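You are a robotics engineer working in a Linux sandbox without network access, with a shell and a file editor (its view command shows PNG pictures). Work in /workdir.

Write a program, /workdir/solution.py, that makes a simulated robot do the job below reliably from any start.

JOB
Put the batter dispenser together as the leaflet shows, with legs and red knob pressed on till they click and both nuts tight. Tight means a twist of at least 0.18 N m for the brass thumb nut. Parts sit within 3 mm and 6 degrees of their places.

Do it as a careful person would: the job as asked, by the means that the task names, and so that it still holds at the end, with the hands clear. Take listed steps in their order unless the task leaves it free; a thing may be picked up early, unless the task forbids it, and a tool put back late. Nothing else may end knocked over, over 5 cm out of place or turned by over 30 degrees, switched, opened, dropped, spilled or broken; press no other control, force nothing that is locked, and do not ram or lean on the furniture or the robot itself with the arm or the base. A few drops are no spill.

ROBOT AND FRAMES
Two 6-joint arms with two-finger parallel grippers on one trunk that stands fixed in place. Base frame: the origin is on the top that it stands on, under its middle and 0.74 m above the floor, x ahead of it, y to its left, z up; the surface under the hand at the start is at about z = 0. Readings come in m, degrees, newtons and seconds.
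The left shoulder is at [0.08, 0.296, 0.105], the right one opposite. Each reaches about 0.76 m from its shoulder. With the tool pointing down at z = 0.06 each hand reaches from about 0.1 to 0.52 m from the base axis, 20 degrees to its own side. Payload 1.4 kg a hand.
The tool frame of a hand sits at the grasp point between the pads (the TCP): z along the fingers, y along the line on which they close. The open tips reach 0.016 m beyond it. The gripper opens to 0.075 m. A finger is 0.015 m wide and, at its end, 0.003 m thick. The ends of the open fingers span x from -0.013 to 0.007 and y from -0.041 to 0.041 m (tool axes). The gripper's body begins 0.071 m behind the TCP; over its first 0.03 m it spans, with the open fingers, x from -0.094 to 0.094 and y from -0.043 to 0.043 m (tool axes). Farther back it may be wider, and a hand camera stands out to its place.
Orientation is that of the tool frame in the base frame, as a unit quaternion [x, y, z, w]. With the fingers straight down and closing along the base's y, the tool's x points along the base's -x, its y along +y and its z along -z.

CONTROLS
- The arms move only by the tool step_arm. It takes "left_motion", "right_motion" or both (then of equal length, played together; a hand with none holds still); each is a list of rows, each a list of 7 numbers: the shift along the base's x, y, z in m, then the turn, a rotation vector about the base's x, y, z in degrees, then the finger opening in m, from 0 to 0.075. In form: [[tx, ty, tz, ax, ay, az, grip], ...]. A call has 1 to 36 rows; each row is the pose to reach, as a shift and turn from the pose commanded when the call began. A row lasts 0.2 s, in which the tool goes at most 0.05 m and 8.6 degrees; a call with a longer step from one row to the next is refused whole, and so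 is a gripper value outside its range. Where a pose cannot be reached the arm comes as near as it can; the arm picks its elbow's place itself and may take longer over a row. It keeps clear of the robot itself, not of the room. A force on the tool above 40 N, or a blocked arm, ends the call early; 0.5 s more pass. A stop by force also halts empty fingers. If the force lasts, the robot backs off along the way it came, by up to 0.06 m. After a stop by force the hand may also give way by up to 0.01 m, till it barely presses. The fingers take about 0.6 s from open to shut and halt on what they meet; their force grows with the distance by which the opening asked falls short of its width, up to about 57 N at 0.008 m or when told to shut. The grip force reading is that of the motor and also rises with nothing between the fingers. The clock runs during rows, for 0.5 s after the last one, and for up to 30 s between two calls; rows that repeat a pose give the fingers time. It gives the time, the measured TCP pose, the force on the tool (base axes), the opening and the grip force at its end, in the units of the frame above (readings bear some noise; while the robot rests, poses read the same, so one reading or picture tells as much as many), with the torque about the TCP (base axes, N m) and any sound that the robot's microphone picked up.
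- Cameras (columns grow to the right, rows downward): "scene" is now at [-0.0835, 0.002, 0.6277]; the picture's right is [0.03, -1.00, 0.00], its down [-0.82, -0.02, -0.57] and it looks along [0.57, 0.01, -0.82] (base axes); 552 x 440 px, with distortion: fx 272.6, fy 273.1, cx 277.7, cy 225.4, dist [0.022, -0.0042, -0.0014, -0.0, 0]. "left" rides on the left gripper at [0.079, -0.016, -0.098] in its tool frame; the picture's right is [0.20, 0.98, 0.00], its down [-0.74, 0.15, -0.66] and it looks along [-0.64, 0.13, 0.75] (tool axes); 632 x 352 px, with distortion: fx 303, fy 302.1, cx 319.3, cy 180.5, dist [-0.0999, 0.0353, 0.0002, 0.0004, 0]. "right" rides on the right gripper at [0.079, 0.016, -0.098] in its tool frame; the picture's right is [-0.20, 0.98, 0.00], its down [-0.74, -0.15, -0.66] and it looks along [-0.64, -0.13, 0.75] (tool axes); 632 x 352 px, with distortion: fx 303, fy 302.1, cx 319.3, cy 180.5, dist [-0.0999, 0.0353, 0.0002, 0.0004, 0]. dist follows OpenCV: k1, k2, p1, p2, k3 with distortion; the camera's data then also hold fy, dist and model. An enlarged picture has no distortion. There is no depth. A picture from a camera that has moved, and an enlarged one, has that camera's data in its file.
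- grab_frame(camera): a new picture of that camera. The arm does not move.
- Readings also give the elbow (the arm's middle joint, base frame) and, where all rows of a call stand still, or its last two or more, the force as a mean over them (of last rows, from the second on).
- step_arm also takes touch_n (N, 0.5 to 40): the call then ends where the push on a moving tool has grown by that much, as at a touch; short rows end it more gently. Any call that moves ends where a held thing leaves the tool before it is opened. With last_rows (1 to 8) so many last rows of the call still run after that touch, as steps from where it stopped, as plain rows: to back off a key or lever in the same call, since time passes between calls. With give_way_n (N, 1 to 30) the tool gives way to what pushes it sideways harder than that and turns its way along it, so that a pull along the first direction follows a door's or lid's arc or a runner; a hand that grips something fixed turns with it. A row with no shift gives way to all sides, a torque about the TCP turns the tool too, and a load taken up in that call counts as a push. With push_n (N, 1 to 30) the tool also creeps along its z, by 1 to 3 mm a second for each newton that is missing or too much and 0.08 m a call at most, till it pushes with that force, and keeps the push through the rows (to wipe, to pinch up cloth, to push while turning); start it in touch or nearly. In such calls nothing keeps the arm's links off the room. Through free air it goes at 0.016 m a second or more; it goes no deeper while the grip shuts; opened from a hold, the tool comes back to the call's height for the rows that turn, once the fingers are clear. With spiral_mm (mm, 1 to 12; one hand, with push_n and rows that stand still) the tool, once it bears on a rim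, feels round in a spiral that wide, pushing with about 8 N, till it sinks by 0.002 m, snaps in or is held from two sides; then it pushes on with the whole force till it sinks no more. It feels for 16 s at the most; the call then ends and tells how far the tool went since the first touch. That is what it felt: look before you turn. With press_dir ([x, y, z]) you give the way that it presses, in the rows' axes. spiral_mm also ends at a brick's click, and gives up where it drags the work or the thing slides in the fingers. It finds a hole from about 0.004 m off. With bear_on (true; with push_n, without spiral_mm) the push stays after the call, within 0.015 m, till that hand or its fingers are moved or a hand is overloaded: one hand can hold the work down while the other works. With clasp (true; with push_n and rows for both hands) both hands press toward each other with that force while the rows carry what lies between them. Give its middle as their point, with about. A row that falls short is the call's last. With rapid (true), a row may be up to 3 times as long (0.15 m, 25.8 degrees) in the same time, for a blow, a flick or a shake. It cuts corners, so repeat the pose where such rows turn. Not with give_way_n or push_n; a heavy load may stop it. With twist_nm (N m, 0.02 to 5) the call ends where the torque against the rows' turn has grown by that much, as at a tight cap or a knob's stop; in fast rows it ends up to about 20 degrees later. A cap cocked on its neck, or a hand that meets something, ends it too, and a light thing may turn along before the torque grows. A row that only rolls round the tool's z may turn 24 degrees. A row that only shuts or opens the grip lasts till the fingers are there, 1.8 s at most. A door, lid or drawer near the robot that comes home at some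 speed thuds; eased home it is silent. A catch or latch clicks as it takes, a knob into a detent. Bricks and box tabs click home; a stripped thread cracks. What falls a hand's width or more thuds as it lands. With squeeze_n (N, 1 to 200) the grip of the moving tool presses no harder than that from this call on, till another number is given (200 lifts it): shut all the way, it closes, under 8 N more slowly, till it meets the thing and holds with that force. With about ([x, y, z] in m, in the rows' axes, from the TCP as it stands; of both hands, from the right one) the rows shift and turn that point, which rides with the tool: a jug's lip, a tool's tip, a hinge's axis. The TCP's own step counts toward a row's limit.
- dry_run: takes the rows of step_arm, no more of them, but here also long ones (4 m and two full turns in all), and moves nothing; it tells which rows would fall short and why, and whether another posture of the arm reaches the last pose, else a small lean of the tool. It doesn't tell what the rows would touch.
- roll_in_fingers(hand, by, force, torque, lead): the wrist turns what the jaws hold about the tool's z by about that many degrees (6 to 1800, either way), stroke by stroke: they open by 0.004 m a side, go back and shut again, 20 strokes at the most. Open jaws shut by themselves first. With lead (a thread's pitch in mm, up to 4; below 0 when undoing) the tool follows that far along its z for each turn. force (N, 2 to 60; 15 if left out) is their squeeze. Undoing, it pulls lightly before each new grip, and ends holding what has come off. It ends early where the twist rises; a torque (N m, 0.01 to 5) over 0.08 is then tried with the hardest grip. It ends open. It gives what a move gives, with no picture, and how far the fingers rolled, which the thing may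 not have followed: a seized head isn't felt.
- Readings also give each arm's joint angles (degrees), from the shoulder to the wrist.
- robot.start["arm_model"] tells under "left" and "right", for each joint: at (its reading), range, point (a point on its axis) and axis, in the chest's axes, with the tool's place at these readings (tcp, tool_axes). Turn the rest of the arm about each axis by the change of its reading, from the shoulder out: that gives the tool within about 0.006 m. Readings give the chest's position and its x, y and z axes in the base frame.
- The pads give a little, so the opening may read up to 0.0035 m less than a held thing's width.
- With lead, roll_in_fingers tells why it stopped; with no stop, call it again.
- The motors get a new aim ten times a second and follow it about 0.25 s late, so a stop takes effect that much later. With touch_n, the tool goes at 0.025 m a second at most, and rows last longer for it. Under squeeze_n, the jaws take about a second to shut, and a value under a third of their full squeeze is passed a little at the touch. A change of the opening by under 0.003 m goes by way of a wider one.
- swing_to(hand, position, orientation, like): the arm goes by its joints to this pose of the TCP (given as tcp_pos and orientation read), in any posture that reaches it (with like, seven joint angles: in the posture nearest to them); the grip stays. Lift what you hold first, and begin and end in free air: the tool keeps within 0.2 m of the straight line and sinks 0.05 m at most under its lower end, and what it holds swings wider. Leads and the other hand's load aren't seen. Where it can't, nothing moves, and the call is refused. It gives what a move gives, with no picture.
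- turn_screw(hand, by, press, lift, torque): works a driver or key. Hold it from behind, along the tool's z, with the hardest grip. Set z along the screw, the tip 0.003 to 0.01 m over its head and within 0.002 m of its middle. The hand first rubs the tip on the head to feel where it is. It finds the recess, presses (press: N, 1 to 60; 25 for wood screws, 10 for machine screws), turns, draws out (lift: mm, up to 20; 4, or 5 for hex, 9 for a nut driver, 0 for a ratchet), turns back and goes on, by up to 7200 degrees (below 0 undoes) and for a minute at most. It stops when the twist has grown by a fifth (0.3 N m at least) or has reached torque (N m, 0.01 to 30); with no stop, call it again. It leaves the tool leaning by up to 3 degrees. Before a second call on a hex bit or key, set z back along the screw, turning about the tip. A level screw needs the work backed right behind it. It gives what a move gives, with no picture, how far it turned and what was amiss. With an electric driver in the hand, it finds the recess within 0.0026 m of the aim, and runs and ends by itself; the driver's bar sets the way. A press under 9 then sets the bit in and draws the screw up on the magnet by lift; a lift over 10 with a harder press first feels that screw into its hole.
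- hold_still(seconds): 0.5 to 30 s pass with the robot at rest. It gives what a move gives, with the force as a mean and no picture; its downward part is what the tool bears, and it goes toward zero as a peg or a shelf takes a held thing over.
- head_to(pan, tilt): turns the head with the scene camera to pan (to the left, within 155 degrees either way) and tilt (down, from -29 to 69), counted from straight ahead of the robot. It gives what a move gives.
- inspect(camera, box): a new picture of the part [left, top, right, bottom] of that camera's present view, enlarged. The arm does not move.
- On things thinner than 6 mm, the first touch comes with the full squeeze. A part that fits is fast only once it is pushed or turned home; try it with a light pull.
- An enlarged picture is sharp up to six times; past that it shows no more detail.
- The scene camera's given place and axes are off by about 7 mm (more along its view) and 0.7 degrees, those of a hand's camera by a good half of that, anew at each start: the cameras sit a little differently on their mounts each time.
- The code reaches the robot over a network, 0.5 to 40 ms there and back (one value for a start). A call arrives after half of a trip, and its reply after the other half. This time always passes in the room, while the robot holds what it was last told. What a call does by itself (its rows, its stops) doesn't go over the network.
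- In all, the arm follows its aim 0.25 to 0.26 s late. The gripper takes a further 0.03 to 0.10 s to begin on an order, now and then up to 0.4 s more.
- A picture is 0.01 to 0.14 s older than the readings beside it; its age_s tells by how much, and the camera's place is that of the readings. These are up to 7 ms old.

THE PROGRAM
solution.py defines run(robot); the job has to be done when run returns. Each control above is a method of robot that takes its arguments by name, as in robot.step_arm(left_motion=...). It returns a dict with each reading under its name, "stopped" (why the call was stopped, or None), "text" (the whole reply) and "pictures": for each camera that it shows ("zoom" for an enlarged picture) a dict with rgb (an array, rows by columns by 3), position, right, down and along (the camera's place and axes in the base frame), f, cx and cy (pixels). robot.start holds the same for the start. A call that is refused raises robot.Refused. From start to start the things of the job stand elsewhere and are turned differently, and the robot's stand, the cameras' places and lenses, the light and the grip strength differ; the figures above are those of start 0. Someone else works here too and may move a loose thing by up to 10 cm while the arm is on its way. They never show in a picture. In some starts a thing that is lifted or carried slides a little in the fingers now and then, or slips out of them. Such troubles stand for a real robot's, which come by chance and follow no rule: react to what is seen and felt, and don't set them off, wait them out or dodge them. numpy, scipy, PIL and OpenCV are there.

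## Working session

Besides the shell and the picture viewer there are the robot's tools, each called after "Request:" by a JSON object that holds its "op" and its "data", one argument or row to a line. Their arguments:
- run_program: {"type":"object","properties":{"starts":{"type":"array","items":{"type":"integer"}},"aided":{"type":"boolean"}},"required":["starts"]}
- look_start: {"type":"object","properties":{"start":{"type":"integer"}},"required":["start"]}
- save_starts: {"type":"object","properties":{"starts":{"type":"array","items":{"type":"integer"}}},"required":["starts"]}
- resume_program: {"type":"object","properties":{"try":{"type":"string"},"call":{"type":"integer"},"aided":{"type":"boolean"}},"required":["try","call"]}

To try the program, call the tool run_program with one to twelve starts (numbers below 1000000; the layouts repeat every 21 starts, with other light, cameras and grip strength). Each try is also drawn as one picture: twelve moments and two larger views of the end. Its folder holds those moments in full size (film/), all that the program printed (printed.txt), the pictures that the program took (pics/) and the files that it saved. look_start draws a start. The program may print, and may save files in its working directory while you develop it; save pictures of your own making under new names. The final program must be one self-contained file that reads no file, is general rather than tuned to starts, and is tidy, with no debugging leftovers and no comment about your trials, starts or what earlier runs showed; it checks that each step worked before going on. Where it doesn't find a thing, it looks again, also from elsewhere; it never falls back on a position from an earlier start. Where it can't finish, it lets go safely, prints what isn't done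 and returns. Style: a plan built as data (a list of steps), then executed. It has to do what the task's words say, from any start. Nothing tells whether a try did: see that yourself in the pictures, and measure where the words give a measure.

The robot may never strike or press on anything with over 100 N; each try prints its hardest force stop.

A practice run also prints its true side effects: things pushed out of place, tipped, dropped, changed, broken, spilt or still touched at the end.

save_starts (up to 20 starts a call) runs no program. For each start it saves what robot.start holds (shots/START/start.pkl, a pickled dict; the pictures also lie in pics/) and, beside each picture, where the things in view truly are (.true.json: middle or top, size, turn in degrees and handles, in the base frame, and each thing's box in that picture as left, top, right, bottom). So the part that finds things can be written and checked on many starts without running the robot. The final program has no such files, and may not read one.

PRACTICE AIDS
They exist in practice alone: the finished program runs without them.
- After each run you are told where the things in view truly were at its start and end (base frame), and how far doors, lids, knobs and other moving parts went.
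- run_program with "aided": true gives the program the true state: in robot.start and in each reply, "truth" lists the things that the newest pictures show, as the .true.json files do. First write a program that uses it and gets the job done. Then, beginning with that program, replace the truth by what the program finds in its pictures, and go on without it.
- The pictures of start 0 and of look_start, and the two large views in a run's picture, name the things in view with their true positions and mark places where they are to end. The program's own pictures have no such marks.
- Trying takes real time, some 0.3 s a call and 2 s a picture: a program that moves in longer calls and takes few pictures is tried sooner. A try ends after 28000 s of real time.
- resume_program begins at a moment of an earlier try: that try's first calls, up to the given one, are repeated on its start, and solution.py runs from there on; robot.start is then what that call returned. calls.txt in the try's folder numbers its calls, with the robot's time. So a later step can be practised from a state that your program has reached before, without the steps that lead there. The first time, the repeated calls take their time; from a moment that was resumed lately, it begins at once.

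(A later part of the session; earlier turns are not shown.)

```bash
cd /workdir && wc -l src/*.py && cat src/90_plan.py
```

```text
  182 src/10_geometry.py
  245 src/20_shapes.py
  185 src/30_vision.py
  223 src/40_robot.py
  172 src/50_table.py
   82 src/60_grasps.py
  199 src/70_survey.py
   87 src/75_calibrate.py
   80 src/78_measure.py
  229 src/80_skills.py
  341 src/90_plan.py
 2025 total
# ---------------------------------------------------------------- the job

# Where the parts belong, in the base's frame (millimetres, and a turn).
PLACES = {
    "base": [(0, 0, 0, 0)], "cup": [(0, 0, 10.4, 0)], "leg": [(*s, 12, 0) for s in SOCKETS],
    "ring": [(0, 0, 129.3, 0)], "funnel": [(0, 0, 66.3, 0)], "plunger": [(0, 0, 71.6, 0)],
    "bar": [(0, 0, 181.3, 90)], "nut": [(*s, 191.4 + THREAD / MM, 0) for s in STUDS], "knob": [(0, 0, 209.6, 0)],
}
# How a part is set in: what it sits on, the heights over its place at which it meets that and from
# which it is lowered, the things to aim by, the width and height of the view that shows them, how
# many millimetres beyond its place the soft arm aims, push by push, and whether it clicks.
Seat = namedtuple("Seat", "on entries drop anchors width lift pushes clicks")
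LIGHT, FIRM = (2, 8), (3, 10, 18, 28, 40)
SEATS = {
    "cup": Seat("base", (0.005,), 0.03, ("base",), 0.17, 0.005, LIGHT, False),
    "leg": Seat("base", (0.012,), 0.038, ("base", "cup"), 0.15, 0.022, FIRM, True),
    "ring": Seat("base", (0.012,), 0.035, ("base", "cup", "leg"), 0.24, -0.018, LIGHT, False),
    "funnel": Seat("ring", (0.015,), 0.085, ("ring",), 0.22, 0.085, LIGHT, False),
    "plunger": Seat("funnel", (0.018,), 0.125, ("funnel",), 0.2, 0.11, LIGHT, False),
    "bar": Seat("funnel", (0.038, 0.023), 0.056, ("funnel", "plunger"), 0.17, 0.018, LIGHT, False),
    "nut": Seat("funnel", (0.0057,), 0.026, ("funnel", "plunger", "bar"), 0.1, -0.002, (1,), False),
    "knob": Seat("plunger", (0.01,), 0.03, ("funnel", "plunger", "bar", "nut"), 0.14, 0.0, FIRM, True),
}
STANDS = {
    "funnel": Seat("rest", (0.015,), 0.09, ("rest",), 0.22, 0.085, LIGHT, False),
    "leg": Seat("block", (0.012,), 0.038, ("block",), 0.25, 0.012, LIGHT, False),
    "plunger": Seat("block", (0.018,), 0.042, ("block",), 0.25, 0.018, LIGHT, False),
}
FREE_SPOTS = list(product(np.arange(0.14, 0.56, 0.05), np.arange(-0.24, 0.25, 0.06)))
GOOD_HOLD = 0.3


def places(kind):
    return [pose(np.array(p[:3]) * MM, rz(p[3])) for p in PLACES[kind]]


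def upright(T):
    return pose(T[:3, 3], rz(heading(T[:3, 0])))


class Job:
    def __init__(self, robot):
        self.rig = Rig(robot)
        self.table = Table(self.rig)
        self.survey = Survey(self.table)
        self.noted = set()

    def count(self, what):
        """How many there are by now of what a step of the plan brings about."""
        if what == "calibrated arm":
            return sum(bool(arm.records) for arm in self.rig.arms)
        if what == "tight nut":
            return sum(nut.tight for nut in self.table.all("nut", True))
        return len(self.table.all(what, True)) + (what in self.noted)

    def holder(self):
        return next((arm for arm in self.rig.arms if arm.held), None)

    def know(self, *kinds):
        """Makes sure that the base and a loose thing of each of the kinds are where the table has them."""
        def lacking():
            return self.survey.missing(["base"]) + [k for k in kinds if not self.loose(k)]

        self.survey.glance()
        if lacking():
            self.survey.update(["base", *kinds])
        if lacking():
            raise Setback(f"can't find the {lacking()[0]}")

    def loose(self, kind):
        return [t for t in self.table.all(kind, False) if t.sure]

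    def goals(self, kind):
        """The places that are still open for a part; of a leg's, the one farthest from the block."""
        table, on = self.table, SEATS[kind].on
        under = table.all(on, True)[0].T @ inv(places(on)[0])
        goals = [upright(under @ T) for T in places(kind)]
        goals = [g for g in goals if all(norm(g[:3, 3] - t.T[:3, 3]) > 0.03 for t in table.all(kind, True))]
        if kind == "leg":
            start = shoulder(np.sign(table.all("block")[0].T[1, 3]))
            return [max(goals, key=lambda g: norm(g[:3, 3] - start))]
        return goals

    def spots(self, thing):
        """Poses in which a part can be left for a while, the roomiest first."""
        table = self.table
        if thing.kind == "funnel":
            poses = turned(table.all("rest")[0].T, range(0, 360, 15))
        elif thing.kind in STANDS:
            holes = LEGS_IN_BLOCK if thing.kind == "leg" else [PLUNGER_IN_BLOCK]
            poses = [table.all("block")[0].T @ T for T in holes]
        else:
            yaws = (0,) if thing.kind in ROUND_PARTS else (0, 45, 90, 135)
            poses = [pose([x, y, 0], rz(yaw)) for x, y in FREE_SPOTS for yaw in yaws]
        points = np.array([apply(T, skin(thing.kind)) for T in poses])
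        others = table.solids([thing, *table.all(RIDES_ON.get(thing.kind))]) + FEET
        room = gaps(np.dstack([points, np.zeros(points.shape[:2])]), others).min(1)
        room += table.random.uniform(0, 0.01, len(room))
        return [poses[i] for i in np.argsort(-room) if room[i] > 0.025]

    @contextmanager
    def foreseeing(self):
        """For the time being, the table holds the dispenser built up to the plunger."""
        table, kinds = self.table, ("leg", "ring", "funnel", "plunger")
        now, base = table.things, table.all("base")[0].T
        table.things = [t for t in now if t.kind not in kinds]
        table.things += [Thing(kind, base @ T, True) for kind in kinds for T in places(kind)]
        yield
        table.things = now

    def hold_for(self, thing, start, goal=None, drop=None):
        sites = [Site(start, HANDLING[thing.kind].lift)]
        if goal is not None:
            sites.append(Site(goal, drop or SEATS[thing.kind].drop))
        return best_hold(self.table, thing, sites, self.rig.arms)

    def choose(self, kind):
        """The part, hold and goal that serve best for the next part of a kind."""
        options = [(thing, self.hold_for(thing, thing.T, goal), goal)
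                   for goal in self.goals(kind) for thing in self.loose(kind)]
        return max(options, key=lambda o: o[1].merit)

    def reachable(self, arm, poses, drop):
        """The one of some poses, turned as suits best, to which the part can be taken as it is held."""
        turns = HANDLING[arm.held.kind].turns
        merits = np.array([rate(self.table, arm, arm.held, Site(T, drop), [inv(arm.grip)], turns)[0] for T in poses])
        if len(poses) and merits.max() > 0:
            i, j = np.unravel_index(merits.argmax(), merits.shape)
            return poses[i] @ pose(R=rz(turns[j]))
        return None

    def fetch(self, thing, hold):
        table, arm = self.table, hold.arm
        grasp = pose(R=rz(hold.turns[0])) @ hold.grasp
        table.park(self.rig.other(arm))
        hover(table, arm, thing, grasp)
        self.survey.glance()
        close_in(table, arm, thing, grasp)
        take(table, arm, thing, grasp)

    def watch(self, arm, goal, seat, poses):
        """Posts the other arm beside a goal; returns a function that takes anchored views of the goal."""
        table, point = self.table, goal[:3, 3] + UP * seat.lift
        anchors = [t for kind in seat.anchors for t in table.all(kind, kind not in RIDES_ON.values())]
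        cameras = post_watcher(table, arm, point + 0.006 * UP, poses) + [arm, self.rig.head]
        return lambda: anchored(table, cameras, anchors, point, seat.width)

    def set_in(self, arm, goal, seat):
        """Carries the held part to its goal, sets it in by sight, and measures where it has come to rest."""
        table, thing, end = self.table, arm.held, goal @ inv(arm.grip)
        table.reach(arm, raised(end, seat.drop))
        look = self.watch(arm, goal, seat, [arm.tool(), end, end @ BACK_OFF])
        try:
            for _ in range(4):
                if insert(table, arm, goal, seat, look):
                    break
                withdraw(arm, goal, seat.entries[0] + 0.016)
            else:
                raise Setback(f"the {thing.kind} doesn't go home")
        except Setback:
            withdraw(arm, goal, seat.drop)
            raise
        release(arm)
        thing.T, thing.fitted = goal, seat is SEATS[thing.kind]
        found = goal if seat.clicks else find_standing(table, thing, look())
        if found is None:
            thing.fitted = thing.sure = False
            raise Setback(f"the {thing.kind} has not stayed in its place")
        if misplaced(found, goal, 1.5):
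            thing.T, thing.fitted = found, False
            raise Setback(f"the {thing.kind} doesn't sit right")
        if thing.kind in ("cup", "ring", "funnel"):
            thing.T = found

    def set_aside(self, arm, spots=None):
        """Leaves the held part on its stand or on the table."""
        thing, stand = arm.held, STANDS.get(arm.held.kind)
        if stand:
            self.know(stand.on)
        spot = self.reachable(arm, spots or self.spots(thing)[:40], stand.drop if stand else 0.025)
        if spot is None:
            raise Setback(f"no room to put the {thing.kind} down")
        if stand:
            self.set_in(arm, spot, stand)
            self.table.miss(thing)
        else:
            self.table.reach(arm, raised(spot, 0.025) @ inv(arm.grip))
            lay_down(arm, spot)

    def put_by(self, thing, goal, later=nullcontext):
        """Moves a part to a spot from which it can be taken to its goal; tells whether there is one."""
        lift, options = HANDLING[thing.kind].lift, []
        with later():
            spots = self.spots(thing)
        for spot in spots[:40]:
            with later():
                second = self.hold_for(thing, spot, goal)
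            first = self.hold_for(thing, thing.T, spot, lift) if second.arm else second
            options.append((min(first.merit, second.merit), first, spot))
            if options[-1][0] > 0.6:
                break
        merit, hold, spot = max(options, key=lambda o: o[0], default=(0, None, None))
        if merit > 0:
            self.fetch(thing, hold)
            if thing.kind in STANDS:
                spot = min(self.spots(thing), key=lambda T: norm(T - spot), default=spot)
            self.set_aside(hold.arm, [spot])
        return merit > 0

    def recover(self):
        """After a setback, notes what has left the fingers."""
        arm = self.holder()
        if arm and not holds(arm, arm.held.kind):
            arm.held.sure, arm.held = False, None

    def give_up(self):
        """Puts down what is held and takes the hands away, as far as that can be done."""
        for way in (self.set_aside, self.set_aside, lambda arm: lay_down(arm, None)):
            with suppress(Setback):
                self.recover()
                if self.holder():
                    way(self.holder())
        for arm in self.rig.arms:
            with suppress(Setback):
                self.table.park(arm)

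    # ---- the steps of the plan

    def get_ready(self, _):
        if not self.table.things:
            for arm in self.rig.arms:
                rise(arm)
        self.survey.update(["base"])
        self.know()
        for arm in self.rig.arms:
            if not arm.records:
                calibrate(self.table, arm)

    def make_room(self, what):
        """Moves small parts that could not be taken up once the dispenser stands beside them."""
        if self.holder():
            self.set_aside(self.holder())
        for kind in ("bar", "nut", "knob"):
            if self.survey.missing([kind]):
                self.survey.update([kind])
            for thing in self.loose(kind):
                with self.foreseeing():
                    merit = self.hold_for(thing, thing.T).merit
                if merit < 0.5 and merit < self.hold_for(thing, thing.T).merit - 0.1:
                    self.put_by(thing, None, self.foreseeing)
        self.noted.add(what)

    def fit(self, kind):
        """Fetches a part, by way of a spot where it is gripped anew if need be, and sets it in."""
        if not self.holder():
            self.know(kind)
            thing, hold, goal = self.choose(kind)
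            if hold.merit < GOOD_HOLD and self.put_by(thing, goal):
                self.know(kind)
                thing, hold, goal = self.choose(kind)
            if not hold.arm:
                raise Setback(f"no way to carry the {kind}")
            self.fetch(thing, hold)
        arm = self.holder()
        self.know()
        goal = self.reachable(arm, self.goals(kind), SEATS[kind].drop) if arm.held.kind == kind else None
        if goal is None:
            self.set_aside(arm)
            raise Setback(f"the {kind} has to be gripped anew")
        self.set_in(arm, goal, SEATS[kind])

    def tighten(self, _):
        """Screws down the nut that sits loose on its stud, and checks that it has come down on the bar."""
        table = self.table
        self.know()
        nut = next(t for t in table.all("nut", True) if not t.tight)
        nut.T = pose(nut.T[:3, 3])
        arm, grasp, swing = widest_swing(table, nut)
        table.park(self.rig.other(arm))
        hover(table, arm, nut, grasp)
        close_in(table, arm, nut, grasp)
        try:
            screw_down(table, arm, nut, grasp, swing)
        finally:
            arm.jaws(HANDLING["nut"].opening)
            arm.shift(arm.tool() @ BACK_OFF)
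        seated = pose(np.r_[nut.T[:2, 3], table.all("bar")[0].T[2, 3] + 0.01])
        nut.T = raised(seated, 1.5 * MM)
        found = find_standing(table, nut, self.watch(arm, nut.T, SEATS["nut"], [arm.tool()])())
        if found is None or misplaced(found, seated, 0.8):
            nut.T[2, 3] = (nut.T if found is None else found)[2, 3]
            raise Setback("the nut has not come down on the bar")
        nut.T, nut.tight = seated, True

    def stand_back(self, what):
        for arm in self.rig.arms:
            self.table.park(arm)
        self.noted.add(what)


# A step is done once there are `count` of `what`.
Step = namedtuple("Step", "title action what count")
PLAN = [
    Step("find the base and calibrate the arms", Job.get_ready, "calibrated arm", 2),
    Step("set the cup into its seat", Job.fit, "cup", 1),
    Step("clear the room round the base", Job.make_room, "room", 1),
    *[Step(f"press in leg {n}", Job.fit, "leg", n) for n in (1, 2, 3)],
    Step("lay the ring on the legs", Job.fit, "ring", 1),
    Step("hang the funnel in the ring", Job.fit, "funnel", 1),
    Step("stand the plunger in the funnel", Job.fit, "plunger", 1),
    Step("lay the bar over plunger and studs", Job.fit, "bar", 1),
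    Step("set nut 1 on its stud", Job.fit, "nut", 1),
    Step("tighten nut 1", Job.tighten, "tight nut", 1),
    Step("set nut 2 on its stud", Job.fit, "nut", 2),
    Step("tighten nut 2", Job.tighten, "tight nut", 2),
    Step("press on the knob", Job.fit, "knob", 1),
    Step("take the hands away", Job.stand_back, "hands clear", 1),
]
ATTEMPTS = 6


def carry_out(job, step):
    """Does a step, looking again and trying anew after a setback; tells whether it got done."""
    for _ in range(ATTEMPTS):
        if job.count(step.what) < step.count:
            try:
                step.action(job, step.what)
            except Setback as setback:
                print(f"{step.title}: {setback}")
                job.recover()
    return job.count(step.what) >= step.count


def run(robot):
    job = Job(robot)
    for done, step in enumerate(PLAN):
        if not carry_out(job, step):
            job.give_up()
            print("Not done:", "; ".join(step.title for step in PLAN[done:]))
            return
    print("The dispenser is assembled.")
```

```bash
cd /workdir && cat src/80_skills.py
```

```text
# ---------------------------------------------------------------- taking and leaving parts

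ROUND_PARTS = ("cup", "leg", "plunger", "nut", "knob")
VIEW_WIDTH = {"cup": 0.09, "leg": 0.2, "ring": 0.16, "funnel": 0.2, "plunger": 0.2, "bar": 0.13, "nut": 0.05,
              "knob": 0.05}


def spot(table, arm, thing, point, mm):
    """Finds a thing with the hand's camera, some `mm` from where it is thought to be."""
    view = arm.look(point, VIEW_WIDTH[thing.kind] + 4 * mm * MM)
    group = [thing] if thing.fitted else table.group(thing)
    solids = [s.moved(inv(thing.T)) for t in group for s in t.solids()]
    turn = 0.1 if len(group) == 1 and thing.kind in ROUND_PARTS else mm / 2
    cover = doubt((mm, mm, 0.6 * mm), (0.5, 0.5, turn))
    sight = view.locate(solids, [thing.T], cover, 3 * mm * MM, table.blockers(arm, group), 5)
    seen = sight.score > (0.47 if thing.kind == "ring" else FAINT)
    if seen:
        level = thing.T if thing.fitted else shifted(thing.T, between(thing.T, sight.T) * [1, 1, 0, 0, 0, 1])
        arm.local, move = level @ inv(sight.T) @ arm.local, level @ inv(thing.T)
        for t in group:
            t.T = move @ t.T
    return seen


def holds(arm, kind):
    width = arm.value("gripper_width")
    return abs(width - HANDLING[kind].width) < 0.004 and width > 0.0012


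def backed(T, distance):
    return T @ pose(-distance * UP)


def hover(table, arm, thing, grasp):
    """Takes the open hand to where it has a grasp straight ahead."""
    arm.opening, far = HANDLING[thing.kind].opening, 0.045
    while far < 0.13:
        q = arm.solve(backed(thing.T @ grasp, far + 0.015))
        if slack(q) < 5 or table.clearance(arm, [q], arm.opening, [thing])[0][0] < 0.012:
            break
        far += 0.015
    table.reach(arm, backed(thing.T @ grasp, far))


def close_in(table, arm, thing, grasp):
    """Brings the open fingers round a thing by sight. Of a rod, little may show from afar."""
    for mm, backs in ((7, (0.04,)), (5, (0.02, 0.008)), (2, (0.003, 0)), (1.5, ())):
        needed = backs and (mm < 7 or thing.kind not in ("leg", "plunger"))
        if not thing.sure or not spot(table, arm, thing, (thing.T @ grasp)[:3, 3], mm) and needed:
            raise table.miss(thing)
        for back in backs:
            arm.shift(backed(thing.T @ grasp, back))
    arm.settle(thing.T @ grasp)


def take(table, arm, thing, grasp):
    """Grips a thing and lifts it."""
    handling = HANDLING[thing.kind]
    arm.jaws(0.0)
    if not holds(arm, thing.kind):
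        arm.jaws(handling.opening)
        arm.shift(arm.tool() @ BACK_OFF)
        raise table.miss(thing)
    off = untwist(inv(arm.tool()) @ thing.T @ grasp)
    arm.held, arm.grip = thing, twist(off * [1, 0, 1, 0, 1, 0]) @ inv(grasp)
    arm.shift(raised(arm.tool(), handling.lift + 0.006))


def release(arm):
    thing = arm.held
    thing.T = arm.tool() @ arm.grip
    arm.jaws(HANDLING[thing.kind].opening)
    arm.held = None
    arm.shift(arm.tool() @ BACK_OFF)


def height(arm, goal):
    return (arm.tool() @ arm.grip)[2, 3] - goal[2, 3]


def line_up(table, arm, goal, entry, look):
    """Brings the held part down until it is about to enter its place, measuring on the way."""
    for clear in ((0.02, 0.012, 0.008), (0.004, 0.002)):
        if height(arm, goal) < entry + 0.012 and clear[-1] > 0.005:
            continue
        if not measure(table, arm, look()):
            raise Setback(f"the {arm.held.kind} is not seen in the hand")
        for gap in clear:
            if height(arm, goal) > entry + gap or gap < 0.01:
                arm.shift(raised(goal, entry + gap) @ inv(arm.grip))
    for _ in range(3):
        off = between(arm.tool() @ arm.grip, goal)
        if norm(off[:2]) > 0.8 * MM:
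            arm.shift(raised(goal, height(arm, goal)) @ inv(arm.grip))


def enter(arm, goal, entry):
    """Lowers the held part lightly into the mouth of its place. If it lands on the rim instead, it
    rubs round in growing circles. Tells whether it has dropped in."""
    low = raised(arm.aimed(), entry - 0.006 - height(arm, goal))
    arm.glide(low, 0.1)
    landed = arm.tool()
    for radius in (1.8 * MM, 3 * MM, 4.2 * MM):
        if height(arm, goal) < entry - 0.003:
            break
        circle = [pose(radius * rz(a)[:, 0]) @ low for a in range(0, 391, 30)] + [low] * 2
        arm.send([chain(arm.side, arm.solve(T))[3] for T in circle])
    found = between(landed, arm.tool())[:3] * [1, 1, 0]
    if norm(found) > MM:
        arm.glide(pose(found) @ low)
    return height(arm, goal) < entry - 0.003


def press(arm, goal, seat):
    """Lowers the held part home, and presses harder while it has not come there."""
    start, way = arm.aimed(), height(arm, goal)
    for beyond in np.array(seat.pushes) * MM:
        if not (arm.rig.clicked() if seat.clicks else height(arm, goal) < 1.2 * MM):
            arm.glide(raised(start, -way - beyond), 0.1)
        if beyond > 0.005 and height(arm, goal) > 0.006:
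            break
    return arm.rig.clicked() if seat.clicks else height(arm, goal) < 3.5 * MM


def relax(arm):
    """Takes the push off the tool."""
    arm.glide(arm.tool())


def withdraw(arm, goal, clear):
    """Lifts the held part straight up until it is `clear` over its goal."""
    relax(arm)
    arm.shift(raised(arm.tool(), max(clear - height(arm, goal), 0)))


def lay_down(arm, spot):
    """Lowers the held part until the table bears it, at a spot or just as it hangs, and lets go."""
    thing, T = arm.held, arm.tool() @ arm.grip
    if spot is None:
        spot = raised(T, -apply(T, skin(thing.kind))[:, 2].min())
    arm.glide(shifted(arm.aimed(), between(arm.tool(), raised(spot, -0.012) @ inv(arm.grip))), 0.1)
    relax(arm)
    release(arm)
    thing.T = pose(thing.T[:3, 3] * [1, 1, 0] + spot[2, 3] * UP, align(thing.T[:3, 2], spot[:3, 2]) @ thing.T[:3, :3])


def misplaced(T, goal, margin):
    """Whether a part lies farther from its goal than `margin` times 3 mm or 6 degrees."""
    return norm(between(goal, T)[:3]) > margin * 3 * MM or lean(inv(goal) @ T) > margin * 6


def insert(table, arm, goal, seat, look):
    """Tries once to bring the held part home; tells whether it is there."""
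    arm.rig.heard = ""
    for entry in seat.entries:
        line_up(table, arm, goal, entry, look)
        if not enter(arm, goal, entry):
            return False
    if not press(arm, goal, seat):
        return False
    relax(arm)
    if not seat.clicks:
        measure(table, arm, look())
    return seat.clicks or height(arm, goal) < 2.5 * MM and not misplaced(arm.held.T, goal, 2)


# ---------------------------------------------------------------- screwing a nut down

TIGHT = 0.3
THREAD = 6.2 * MM
MOST_TURNS = 10


def widest_swing(table, nut):
    """The arm and grasp that can turn a nut farthest in one stroke, and the angle of that stroke."""
    options, grasps = [], HANDLING["nut"].grasps
    for arm in table.rig.arms:
        turns = heading(nut.T[:3, 3] - shoulder(arm.side)) + np.arange(90, -91, -6)
        for grasp, merits in zip(grasps, rate(table, arm, nut, Site(nut.T, 0.004), grasps, turns)):
            for run in np.split(np.arange(len(turns)), np.flatnonzero(merits < 0.3)):
                run = turns[run[merits[run] >= 0.3]]
                if len(run) > 4:
                    options.append((arm, pose(R=rz(run[0])) @ grasp, run[0] - run[-1], tilt_of(grasp)))
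    if not options:
        raise Setback("no room to turn the nut")
    return max(options, key=lambda o: o[2] - 1.5 * abs(o[3] - 42))[:3]


def screw_down(table, arm, nut, grasp, swing):
    """Turns a nut stroke by stroke, the tilted hand swinging round its axis, until two strokes in a
    row meet the twist of a tight nut. The fingers stand open round the nut before and after."""
    axis, drift = arm.aimed() @ inv(grasp), np.zeros(3)

    def stroke(first, last, sink=0.0, **options):
        shares = np.linspace(first, last, 2 + int(20 * abs(last - first)))
        poses = [pose(k * drift - sink * UP) @ axis @ pose(R=rz(-k * swing)) @ grasp for k in shares]
        return arm.follow([arm.solve(T) for T in poses], 0.8 if sink else 1.0, **options)

    def offset():
        between_pads = pose((arm.tool() @ inv(grasp))[:3, 3])
        view = arm.look(between_pads[:3, 3] + 0.006 * UP, 0.06)
        sight = view.locate(SHAPES["nut"], [between_pads], doubt(3, 0.3), 0.01, table.blockers(arm, [nut]))
        if sight.score < FAINT:
            raise Setback("the nut is not between the fingers")
        return sight.T[:3, 3] - between_pads[:3, 3]

    stroke(0, 1)
    drift = offset()
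    stroke(1, 0)
    torques, tight = [], 0
    for _ in range(int(MOST_TURNS * 360 / swing)):
        off = offset()
        axis = pose(0.8 * off) @ axis
        if norm(off) > 1.2 * MM:
            stroke(0, 0)
        arm.jaws(0.0)
        if not holds(arm, "nut"):
            raise Setback("the fingers have missed the nut")
        stopped = stroke(0, 1, 1.5 * MM, twist_nm=TIGHT)
        torques.append(arm.value("ft_torque")[2])
        tight = tight + 1 if stopped or torques[-1] - min(np.median(torques), 0.15) > TIGHT else 0
        share = np.clip(-wrap(heading((inv(axis) @ arm.tool() @ inv(grasp))[:3, 0])) / swing, 0, 1) if stopped else 1
        arm.jaws(HANDLING["nut"].opening)
        if tight == 2:
            return
        stroke(share, 0)
    raise Setback("the nut doesn't get tight")
```

```bash
cd /workdir && cat src/40_robot.py && cat build.py && cat dev/hook.py && cat dev/full.py
```

```text
# ---------------------------------------------------------------- the robot

OPEN = 0.075
ROW_SHIFT, ROW_TURN, ROWS_PER_CALL = 0.04, 8.0, 36
JOINT_WEIGHT = np.array([1, 1, 0.8, 0.5, 0.4, 0.25])


class Camera:
    """Takes enlarged pictures round a point."""

    def __init__(self, rig, name):
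        self.rig, self.name = rig, name
        self.lens = rig.state["pictures"][name]
        self.size = np.array(self.lens["rgb"].shape[1::-1])

    def spot(self, point):
        """Pixel of a point in the full picture, and its depth."""
        c = apply(inv(self.pose()), point)
        depth = max(c[2], 0.01)
        ray = c[:2] / depth
        squared = min(ray @ ray, 1.5)
        k1, k2 = self.lens.get("dist", (0, 0))[:2]
        centre = np.array([self.lens["cx"], self.lens["cy"]])
        return centre + ray * (1 + k1 * squared + k2 * squared ** 2) * self.lens["f"], depth

    def look(self, point, width):
        """A view that is at least `width` wide and high at the point."""
        uv, depth = self.spot(point)
        half = self.size / 2 * np.clip(width * self.lens["f"] / depth / self.size.min(), 1 / 6, 1)
        uv = np.clip(uv, half, self.size - half)
        frame = [int(round(v)) for v in np.r_[uv - half, uv + half]]
        picture = self.rig.call("inspect", camera=self.name, box=frame)["pictures"]["zoom"]
        self.note(camera_pose(picture))
        return View(picture, self.pose())


class Head(Camera):
    """The scene camera; `error` leads from its given pose to its true one."""

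    def __init__(self, rig):
        super().__init__(rig, "scene")
        self.given, self.error, self.pan = camera_pose(self.lens), pose(), None

    def pose(self):
        return self.given @ self.error

    def note(self, given):
        self.given = given

    def turn(self, pan):
        """Turns the head and returns its whole view."""
        if pan != self.pan:
            self.rig.call("head_to", pan=float(pan), tilt=56.0)
            self.pan = pan
        return super().look(apply(self.given, UP), 9)

    def look(self, point, width):
        uv, depth = self.spot(point)
        if min(*uv, *(self.size - uv)) < min(0.4 * width * self.lens["f"] / depth, 60):
            self.turn(35 * np.sign(point[1]) * (abs(point[1]) > 0.25))
        return super().look(point, width)


class Arm(Camera):
    """An arm with its hand camera. Its true pose is that of the read joint angles plus constant
    offsets, shifted as a whole; `error` holds these nine numbers, `local` what they miss just here."""

    def __init__(self, rig, name, side):
        super().__init__(rig, name)
        self.side, self.error, self.local = side, np.zeros(9), pose()
        self.read = self.aim = self.reading()
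        self.given_mount = self.mount = inv(self.read) @ camera_pose(self.lens)
        self.opening, self.held, self.grip = OPEN, None, None
        self.records, self.barred = [], []

    def value(self, name):
        return self.rig.state[f"{self.name}_{name}"]

    def reading(self):
        return pose(self.value("tcp_pos"), Rotation.from_quat(self.value("orientation")).as_matrix())

    def note(self, given):
        self.read = given @ inv(self.given_mount)

    def q(self):
        return joints(self.side, self.read)

    def frames(self, q, error=None):
        error = self.error if error is None else error
        shift = self.local @ pose(error[6:])
        return [shift @ T for T in chain(self.side, q + error[:6])]

    def tool(self):
        return self.frames(self.q())[3]

    def aimed(self):
        return self.frames(joints(self.side, self.aim))[3]

    def pose(self):
        return self.tool() @ self.mount

    def solve(self, T):
        """Joint readings that bring the tool truly to pose T."""
        return joints(self.side, inv(self.local @ pose(self.error[6:])) @ T) - self.error[:6]

    def balls(self, q, opening):
        """Balls that fill the arm's links, and balls that fill the hand."""
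        *links, tool = self.frames(q)
        finger = FINGER_BALLS + [0, opening / 2, 0, 0]
        hand = np.vstack([finger, finger * [1, -1, 1, 1], HAND_BALLS, CAMERA_BALLS * [1, self.side, 1, 1]])
        placed = [np.c_[apply(T, b[:, :3]), b[:, 3]] for T, b in zip(links + [tool], LINK_BALLS + (hand,))]
        return np.vstack(placed[:3]), placed[3]

    def blockers(self, camera):
        """What of this arm may hide things from a camera."""
        links, hand = self.balls(self.q(), self.opening)
        body = hand[2 * len(FINGER_BALLS):]
        rough = [Balls(links[:len(LINK_BALLS[0])])] if camera is self else [Balls(links), Balls(body)]
        return rough + moved(fingers(self.value("gripper_width")) + [PALM], self.tool())

    def learn(self, sight, T):
        """Refits the error to all sights so far; this one is of something known to stand at T."""
        self.records.append((self.q(), inv(self.pose()) @ sight.T, T, sight.info))
        spread = np.r_[2, 2, 2, 4, 4, 4, 0.015, 0.015, 0.015]

        def misfit(error):
            return np.array([untwist(inv(T) @ self.frames(q, error)[3] @ self.mount @ seen)
                             for q, seen, T, _ in self.records])

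        weights = np.array([blurred(info, doubt(0.5, 0.15)) for *_, info in self.records])
        for _ in range(3):
            off = misfit(self.error)
            J = np.dstack([(misfit(self.error + d) - off) * 1e3 for d in np.diag(spread * 1e-3)])
            w = weights / (1 + np.einsum("ni,nij,nj->n", off, weights, off) / 30)[:, None, None] ** 0.5
            normal = np.einsum("nia,nij,njb->ab", J, w, J) + np.eye(9)
            pull = np.einsum("nia,nij,nj->a", J, w, off) + self.error / spread
            self.error = self.error - np.linalg.solve(normal, pull) * spread

    def send(self, poses, openings=None, **options):
        """Plays poses, given as the arm reads them, as rows; tells whether a twist has ended them."""
        openings = [self.opening] * len(poses) if openings is None else openings
        for first in range(0, len(poses), ROWS_PER_CALL):
            part = list(zip(poses, openings))[first:first + ROWS_PER_CALL]
            rows = [[*map(float, between(self.aim, T)), float(opening)] for T, opening in part]
            reply = self.rig.call("step_arm", **{self.name + "_motion": rows}, **options)
            self.read, (self.aim, self.opening) = self.reading(), part[-1]
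            why = reply["stopped"] or next((key for key in reply if key.startswith(self.name + " hand")), None)
            if why:
                self.aim = self.read
                if "torque grew" in why:
                    return True
                self.barred.append(joints(self.side, poses[-1]))
                raise Setback(why)
        return False

    def trust(self, q):
        """1 for joint readings far from those on the way to which the arm was once stopped, 0 at those."""
        return np.nanmin([1] + [norm((q - bad) * JOINT_WEIGHT) / 25 for bad in self.barred])

    def follow(self, qs, speed=1.0, **options):
        """Goes through joint readings that lie close together, easing in and out."""
        qs = np.array([joints(self.side, self.aim), *qs])
        if np.isnan(qs).any():
            raise Setback(f"the {self.name} arm can't reach there")
        poses = [chain(self.side, q)[3] for q in qs]
        steps = np.array([between(A, B) for A, B in zip(poses, poses[1:])])
        lengths = np.max([norm(steps[:, :3], axis=1) / ROW_SHIFT, norm(steps[:, 3:], axis=1) / ROW_TURN,
                          abs(np.diff(qs, axis=0)).max(1) / 12], axis=0)
        way = np.r_[0, np.cumsum(lengths + 1e-9)]
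        count = int(way[-1] / speed) + 3
        pace = np.minimum(np.minimum(np.arange(1, count + 1), np.arange(count, 0, -1)) / 2.5, 1)
        marks = np.cumsum(pace) / pace.sum() * way[-1]
        rows = np.array([np.interp(marks, way, column) for column in qs.T]).T
        return self.send([chain(self.side, q)[3] for q in rows], **options)

    def glide(self, T, speed=0.4, **options):
        """Moves the tool along a straight line to its true pose T."""
        return self.follow([self.solve(P) for P in line(self.aimed(), T, 0.01, 3)], speed, **options)

    def shift(self, T, speed=0.25, **options):
        """Like glide, but keeps the offset by which the soft arm now stands beside its aim."""
        return self.glide(shifted(self.aimed(), between(self.tool(), T)), speed, **options)

    def settle(self, T, within=1.2 * MM):
        """Corrects the aim until the tool has come to rest at T, but doesn't force it there."""
        start = self.aim
        for _ in range(5):
            off = between(self.tool(), T)
            if norm(off[:3]) < within and norm(off[3:]) < 0.5:
                break
            if norm(between(start, shifted(self.aim, off))[:3]) > 0.012 or norm(off[3:]) > 6:
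                self.barred.append(self.q())
                raise Setback(f"something is in the {self.name} hand's way")
            self.send([shifted(self.aim, 0.9 * off)] * 3)

    def jaws(self, opening, **options):
        self.send([self.aim] * 2, [opening] * 2, **options)


class Rig:
    """The robot and its latest readings."""

    def __init__(self, robot):
        self.robot, self.state, self.heard = robot, dict(robot.start), ""
        self.head = Head(self)
        self.arms = [Arm(self, "left", 1), Arm(self, "right", -1)]

    def call(self, control, **arguments):
        try:
            reply = getattr(self.robot, control)(**arguments)
        except self.robot.Refused as refusal:
            raise Setback(str(refusal))
        self.state.update(reply)
        self.heard += str(reply.get("heard", ""))
        return reply

    def clicked(self):
        return "snap" in self.heard or "click" in self.heard

    def other(self, arm):
        return self.arms[arm is self.arms[0]]


import glob,sys
core=''.join(open(f).read() for f in sorted(glob.glob('/workdir/src/*.py'))).rstrip()+'\n'
open('/workdir/dev/core.py','w').write(core)
if sys.argv[1:]==['final']: open('/workdir/solution.py','w').write(core)
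elif len(sys.argv)>1:
    head="import sys; sys.path.insert(0,'/workdir/dev')\nimport core\nfrom core import *\n"
    open('/workdir/solution.py','w').write(head+''.join('\n\n'+open('/workdir/dev/'+a+'.py').read() for a in sys.argv[1:]))
# ---- development hook
import os, pickle, time
np.set_printoptions(precision=2, suppress=True, linewidth=170)
DEV = dict(calls=0, n=0, rig=None, tag='')
os.makedirs('ov', exist_ok=True)
LOG = open('log.txt', 'w')
def log(*a): print(f"[{DEV['calls']} {DEV['rig'].state['time_s']:.0f}s]", *a, file=LOG, flush=True)
def mm(d): return np.r_[np.asarray(d)[:3] * 1e3, np.asarray(d)[3:]]
def kindof(solids):
    if solids and solids[0].__class__ is Hull and len(solids) > 1 and not any(solids is v for v in SHAPES.values()): return f'grp{len(solids)}'
    for k, v in SHAPES.items():
        if solids is v: return k
    return f'{len(solids)}solids'
_call = Rig.call
def call(self, control, **a):
    DEV['rig'] = self; r = _call(self, control, **a); DEV['calls'] += 1
    if control == 'inspect': DEV['cam'] = a['camera']
    extra = {k: v for k, v in r.items() if not k.startswith(('left_', 'right_', 'chest', 'head pan')) and k not in ('pictures', 'text', 'truth', 'time_s', 'stopped', 'stops so far') and 'joints allow' not in k and 'it has an f' not in k}
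    if r.get('truth'): DEV.setdefault('truth', {})[DEV['calls']] = r['truth']
    if extra or r['stopped']: log('   reply', control, r['stopped'], extra)
    return r
Rig.call = call
_locate = View.locate
def snap(view, solids, T, blockers, label):
    DEV['n'] += 1
    im = (255 * (view.rgb[..., ::-1] / 255) ** .75).astype(np.uint8).copy()
    e = view.outline(solids, T, blockers)
    if len(e.point):
        uv, n, _ = view.project(e, T); d, q = view.match(uv, n, e.dark, 2)
        for p, a, b in zip(uv, d, q):
            x, y = int(p[0]), int(p[1]); im[y:y + 2, x:x + 2] = (0, 255, 0) if b > .3 and abs(a) < 1.2 else (0, 0, 255)
    name = f"{DEV['n']:03d} {getattr(view, 'cam', '?')} {kindof(solids)} {label}"
    cv2.putText(im, name, (3, 16), 0, .55, (0, 255, 255), 2); cv2.imwrite(f"ov/{DEV['n']:03d}.jpg", im)
    return name, e
def locate(self, solids, guesses, cover, reach, blockers=(), tries=3):
    s = _locate(self, solids, guesses, cover, reach, blockers, tries)
    name, e = snap(self, solids, s.T, blockers, f'{s.score:.2f}')
    c = e.point.mean(0) if len(e.point) else np.zeros(3)
    log('   see', name, len(e.point), f1(mm(between(guesses[0] @ pose(c), s.T @ pose(c)))))
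    pickle.dump((cv2.imencode('.png', self.rgb)[1], self.T, self.f, self.centre, solids, guesses, cover, reach, blockers, tries, s), open(f"ov/{DEV['n']:03d}.pkl", 'wb')) if DEV.get('keep') else 0
    return s
View.locate = locate
def checkpoint(job, name):
    rig = job.rig; robot, rig.robot = rig.robot, None; pics = rig.state.pop('pictures', None)
    pickle.dump((job, DEV['calls'], DEV['n']), open(f'{name}.pkl', 'wb')); rig.robot = robot; log('checkpoint', name, DEV['calls'])
def restore(robot, path):
    job, DEV['calls'], DEV['n'] = pickle.load(open(path, 'rb')); job.rig.robot = robot; job.rig.state.update(robot.start); DEV['rig'] = job.rig
    return job
def f1(v, n=1): return '(' + ' '.join(f'{x:.{n}f}' for x in v) + ')'
def st(arm):
    g = DEV.get('goal'); d = f1(mm(between(g, arm.tool() @ arm.grip))) if g is not None and arm.held else ''
    return f"{d} F{f1(arm.value('wrist_force'))} M{f1(arm.value('ft_torque'), 2)} a-r{f1(mm(between(arm.read, arm.aim))[:3])} w{arm.value('gripper_width') * 1e3:.1f}"
def wrapfn(name, before=None, after=None, owner=core):
    f = getattr(owner, name)
    def g(*a, **k):
        b = before(*a, **k) if before else None
        r = f(*a, **k)
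        if after: after(r, b, *a, **k)
        return r
    setattr(owner, name, g)
    if owner is core: globals()[name] = g
def setgoal(g): DEV['goal'] = g
wrapfn('send', after=lambda r, b, arm, poses, *a, **k: log('  mv', len(poses), st(arm)) if DEV.get('goal') is not None else 0, owner=Arm)
wrapfn('line_up', before=lambda t, arm, goal, *a: setgoal(goal))
wrapfn('release', before=lambda arm: setgoal(None))
wrapfn('measure', before=lambda t, arm, *a: arm.grip, after=lambda r, b, t, arm, *a: log('measured', r, st(arm).split('F')[0], 'slid', f1(mm(between(b, arm.grip))), 'local', f1(mm(between(inv(arm.local) @ arm.tool(), arm.tool())))))
wrapfn('fetch', before=lambda j, th, h: log('HOLD', th.kind, f'{h.merit:.2f}', h.arm.name, f'{tilt_of(h.grasp):.0f}', h.turns, f1(th.T[:3, 3] * 1e3, 0)),
       after=lambda r, b, j, th, h: log('picked', st(h.arm), 'off', f1(mm(between(inv(pose(R=rz(h.turns[0])) @ h.grasp), h.arm.grip)))), owner=Job)
wrapfn('put_by', before=lambda j, th, *a: log('PUTBY', th.kind), after=lambda r, b, j, th, *a: log('put by', r, f1(th.T[:3, 3] * 1e3, 0)), owner=Job)
wrapfn('widest_swing', after=lambda r, b, *a: log('SWING', r[0].name, r[2], round(90 - lean(r[1]) + 90)))
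wrapfn('miss', before=lambda t, th: log('MISS', th.kind), owner=Table)
wrapfn('follow', after=lambda r, b, arm, *a, **k: log('stroke', r, st(arm)) if 'twist_nm' in k else 0, owner=Arm)
_init = Setback.__init__
def sinit(self, *a): _init(self, *a); log('SETBACK', *a); setgoal(None); pickle.dump(DEV.get('truth'), open('truth.pkl', 'wb'))
Setback.__init__ = sinit
wrapfn('find_standing', after=lambda r, b, t, th, *a: log('placed', None if r is None else f1(mm(between(th.T, r)))))
wrapfn('enter', after=lambda r, b, arm, g, e: log('entered', r, f'{(height(arm, g) - e) * 1e3:.1f}'))
_look = Camera.look
def look(self, *a):
    v = _look(self, *a); v.cam = self.name; return v
Camera.look = look
def play(job, first=0, last=99):
    DEV['keep'] = 1; DEV['rig'] = job.rig
    for i, step in list(enumerate(PLAN))[first:last]:
        log('STEP', i, step.title); t0 = time.time()
        if not carry_out(job, step): print('FAILED', i); checkpoint(job, 'fail'); job.give_up(); return
        checkpoint(job, f's{i}')
    print('DONE')
def resume(robot, path):
    job = restore(robot, '/workdir/runs/' + path + '.pkl')
    for a in job.rig.arms: a.read = a.reading()
    for t in job.table.things: t.__dict__.setdefault('sure', True)
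    return job
def run(robot):
    play(Job(robot))
```

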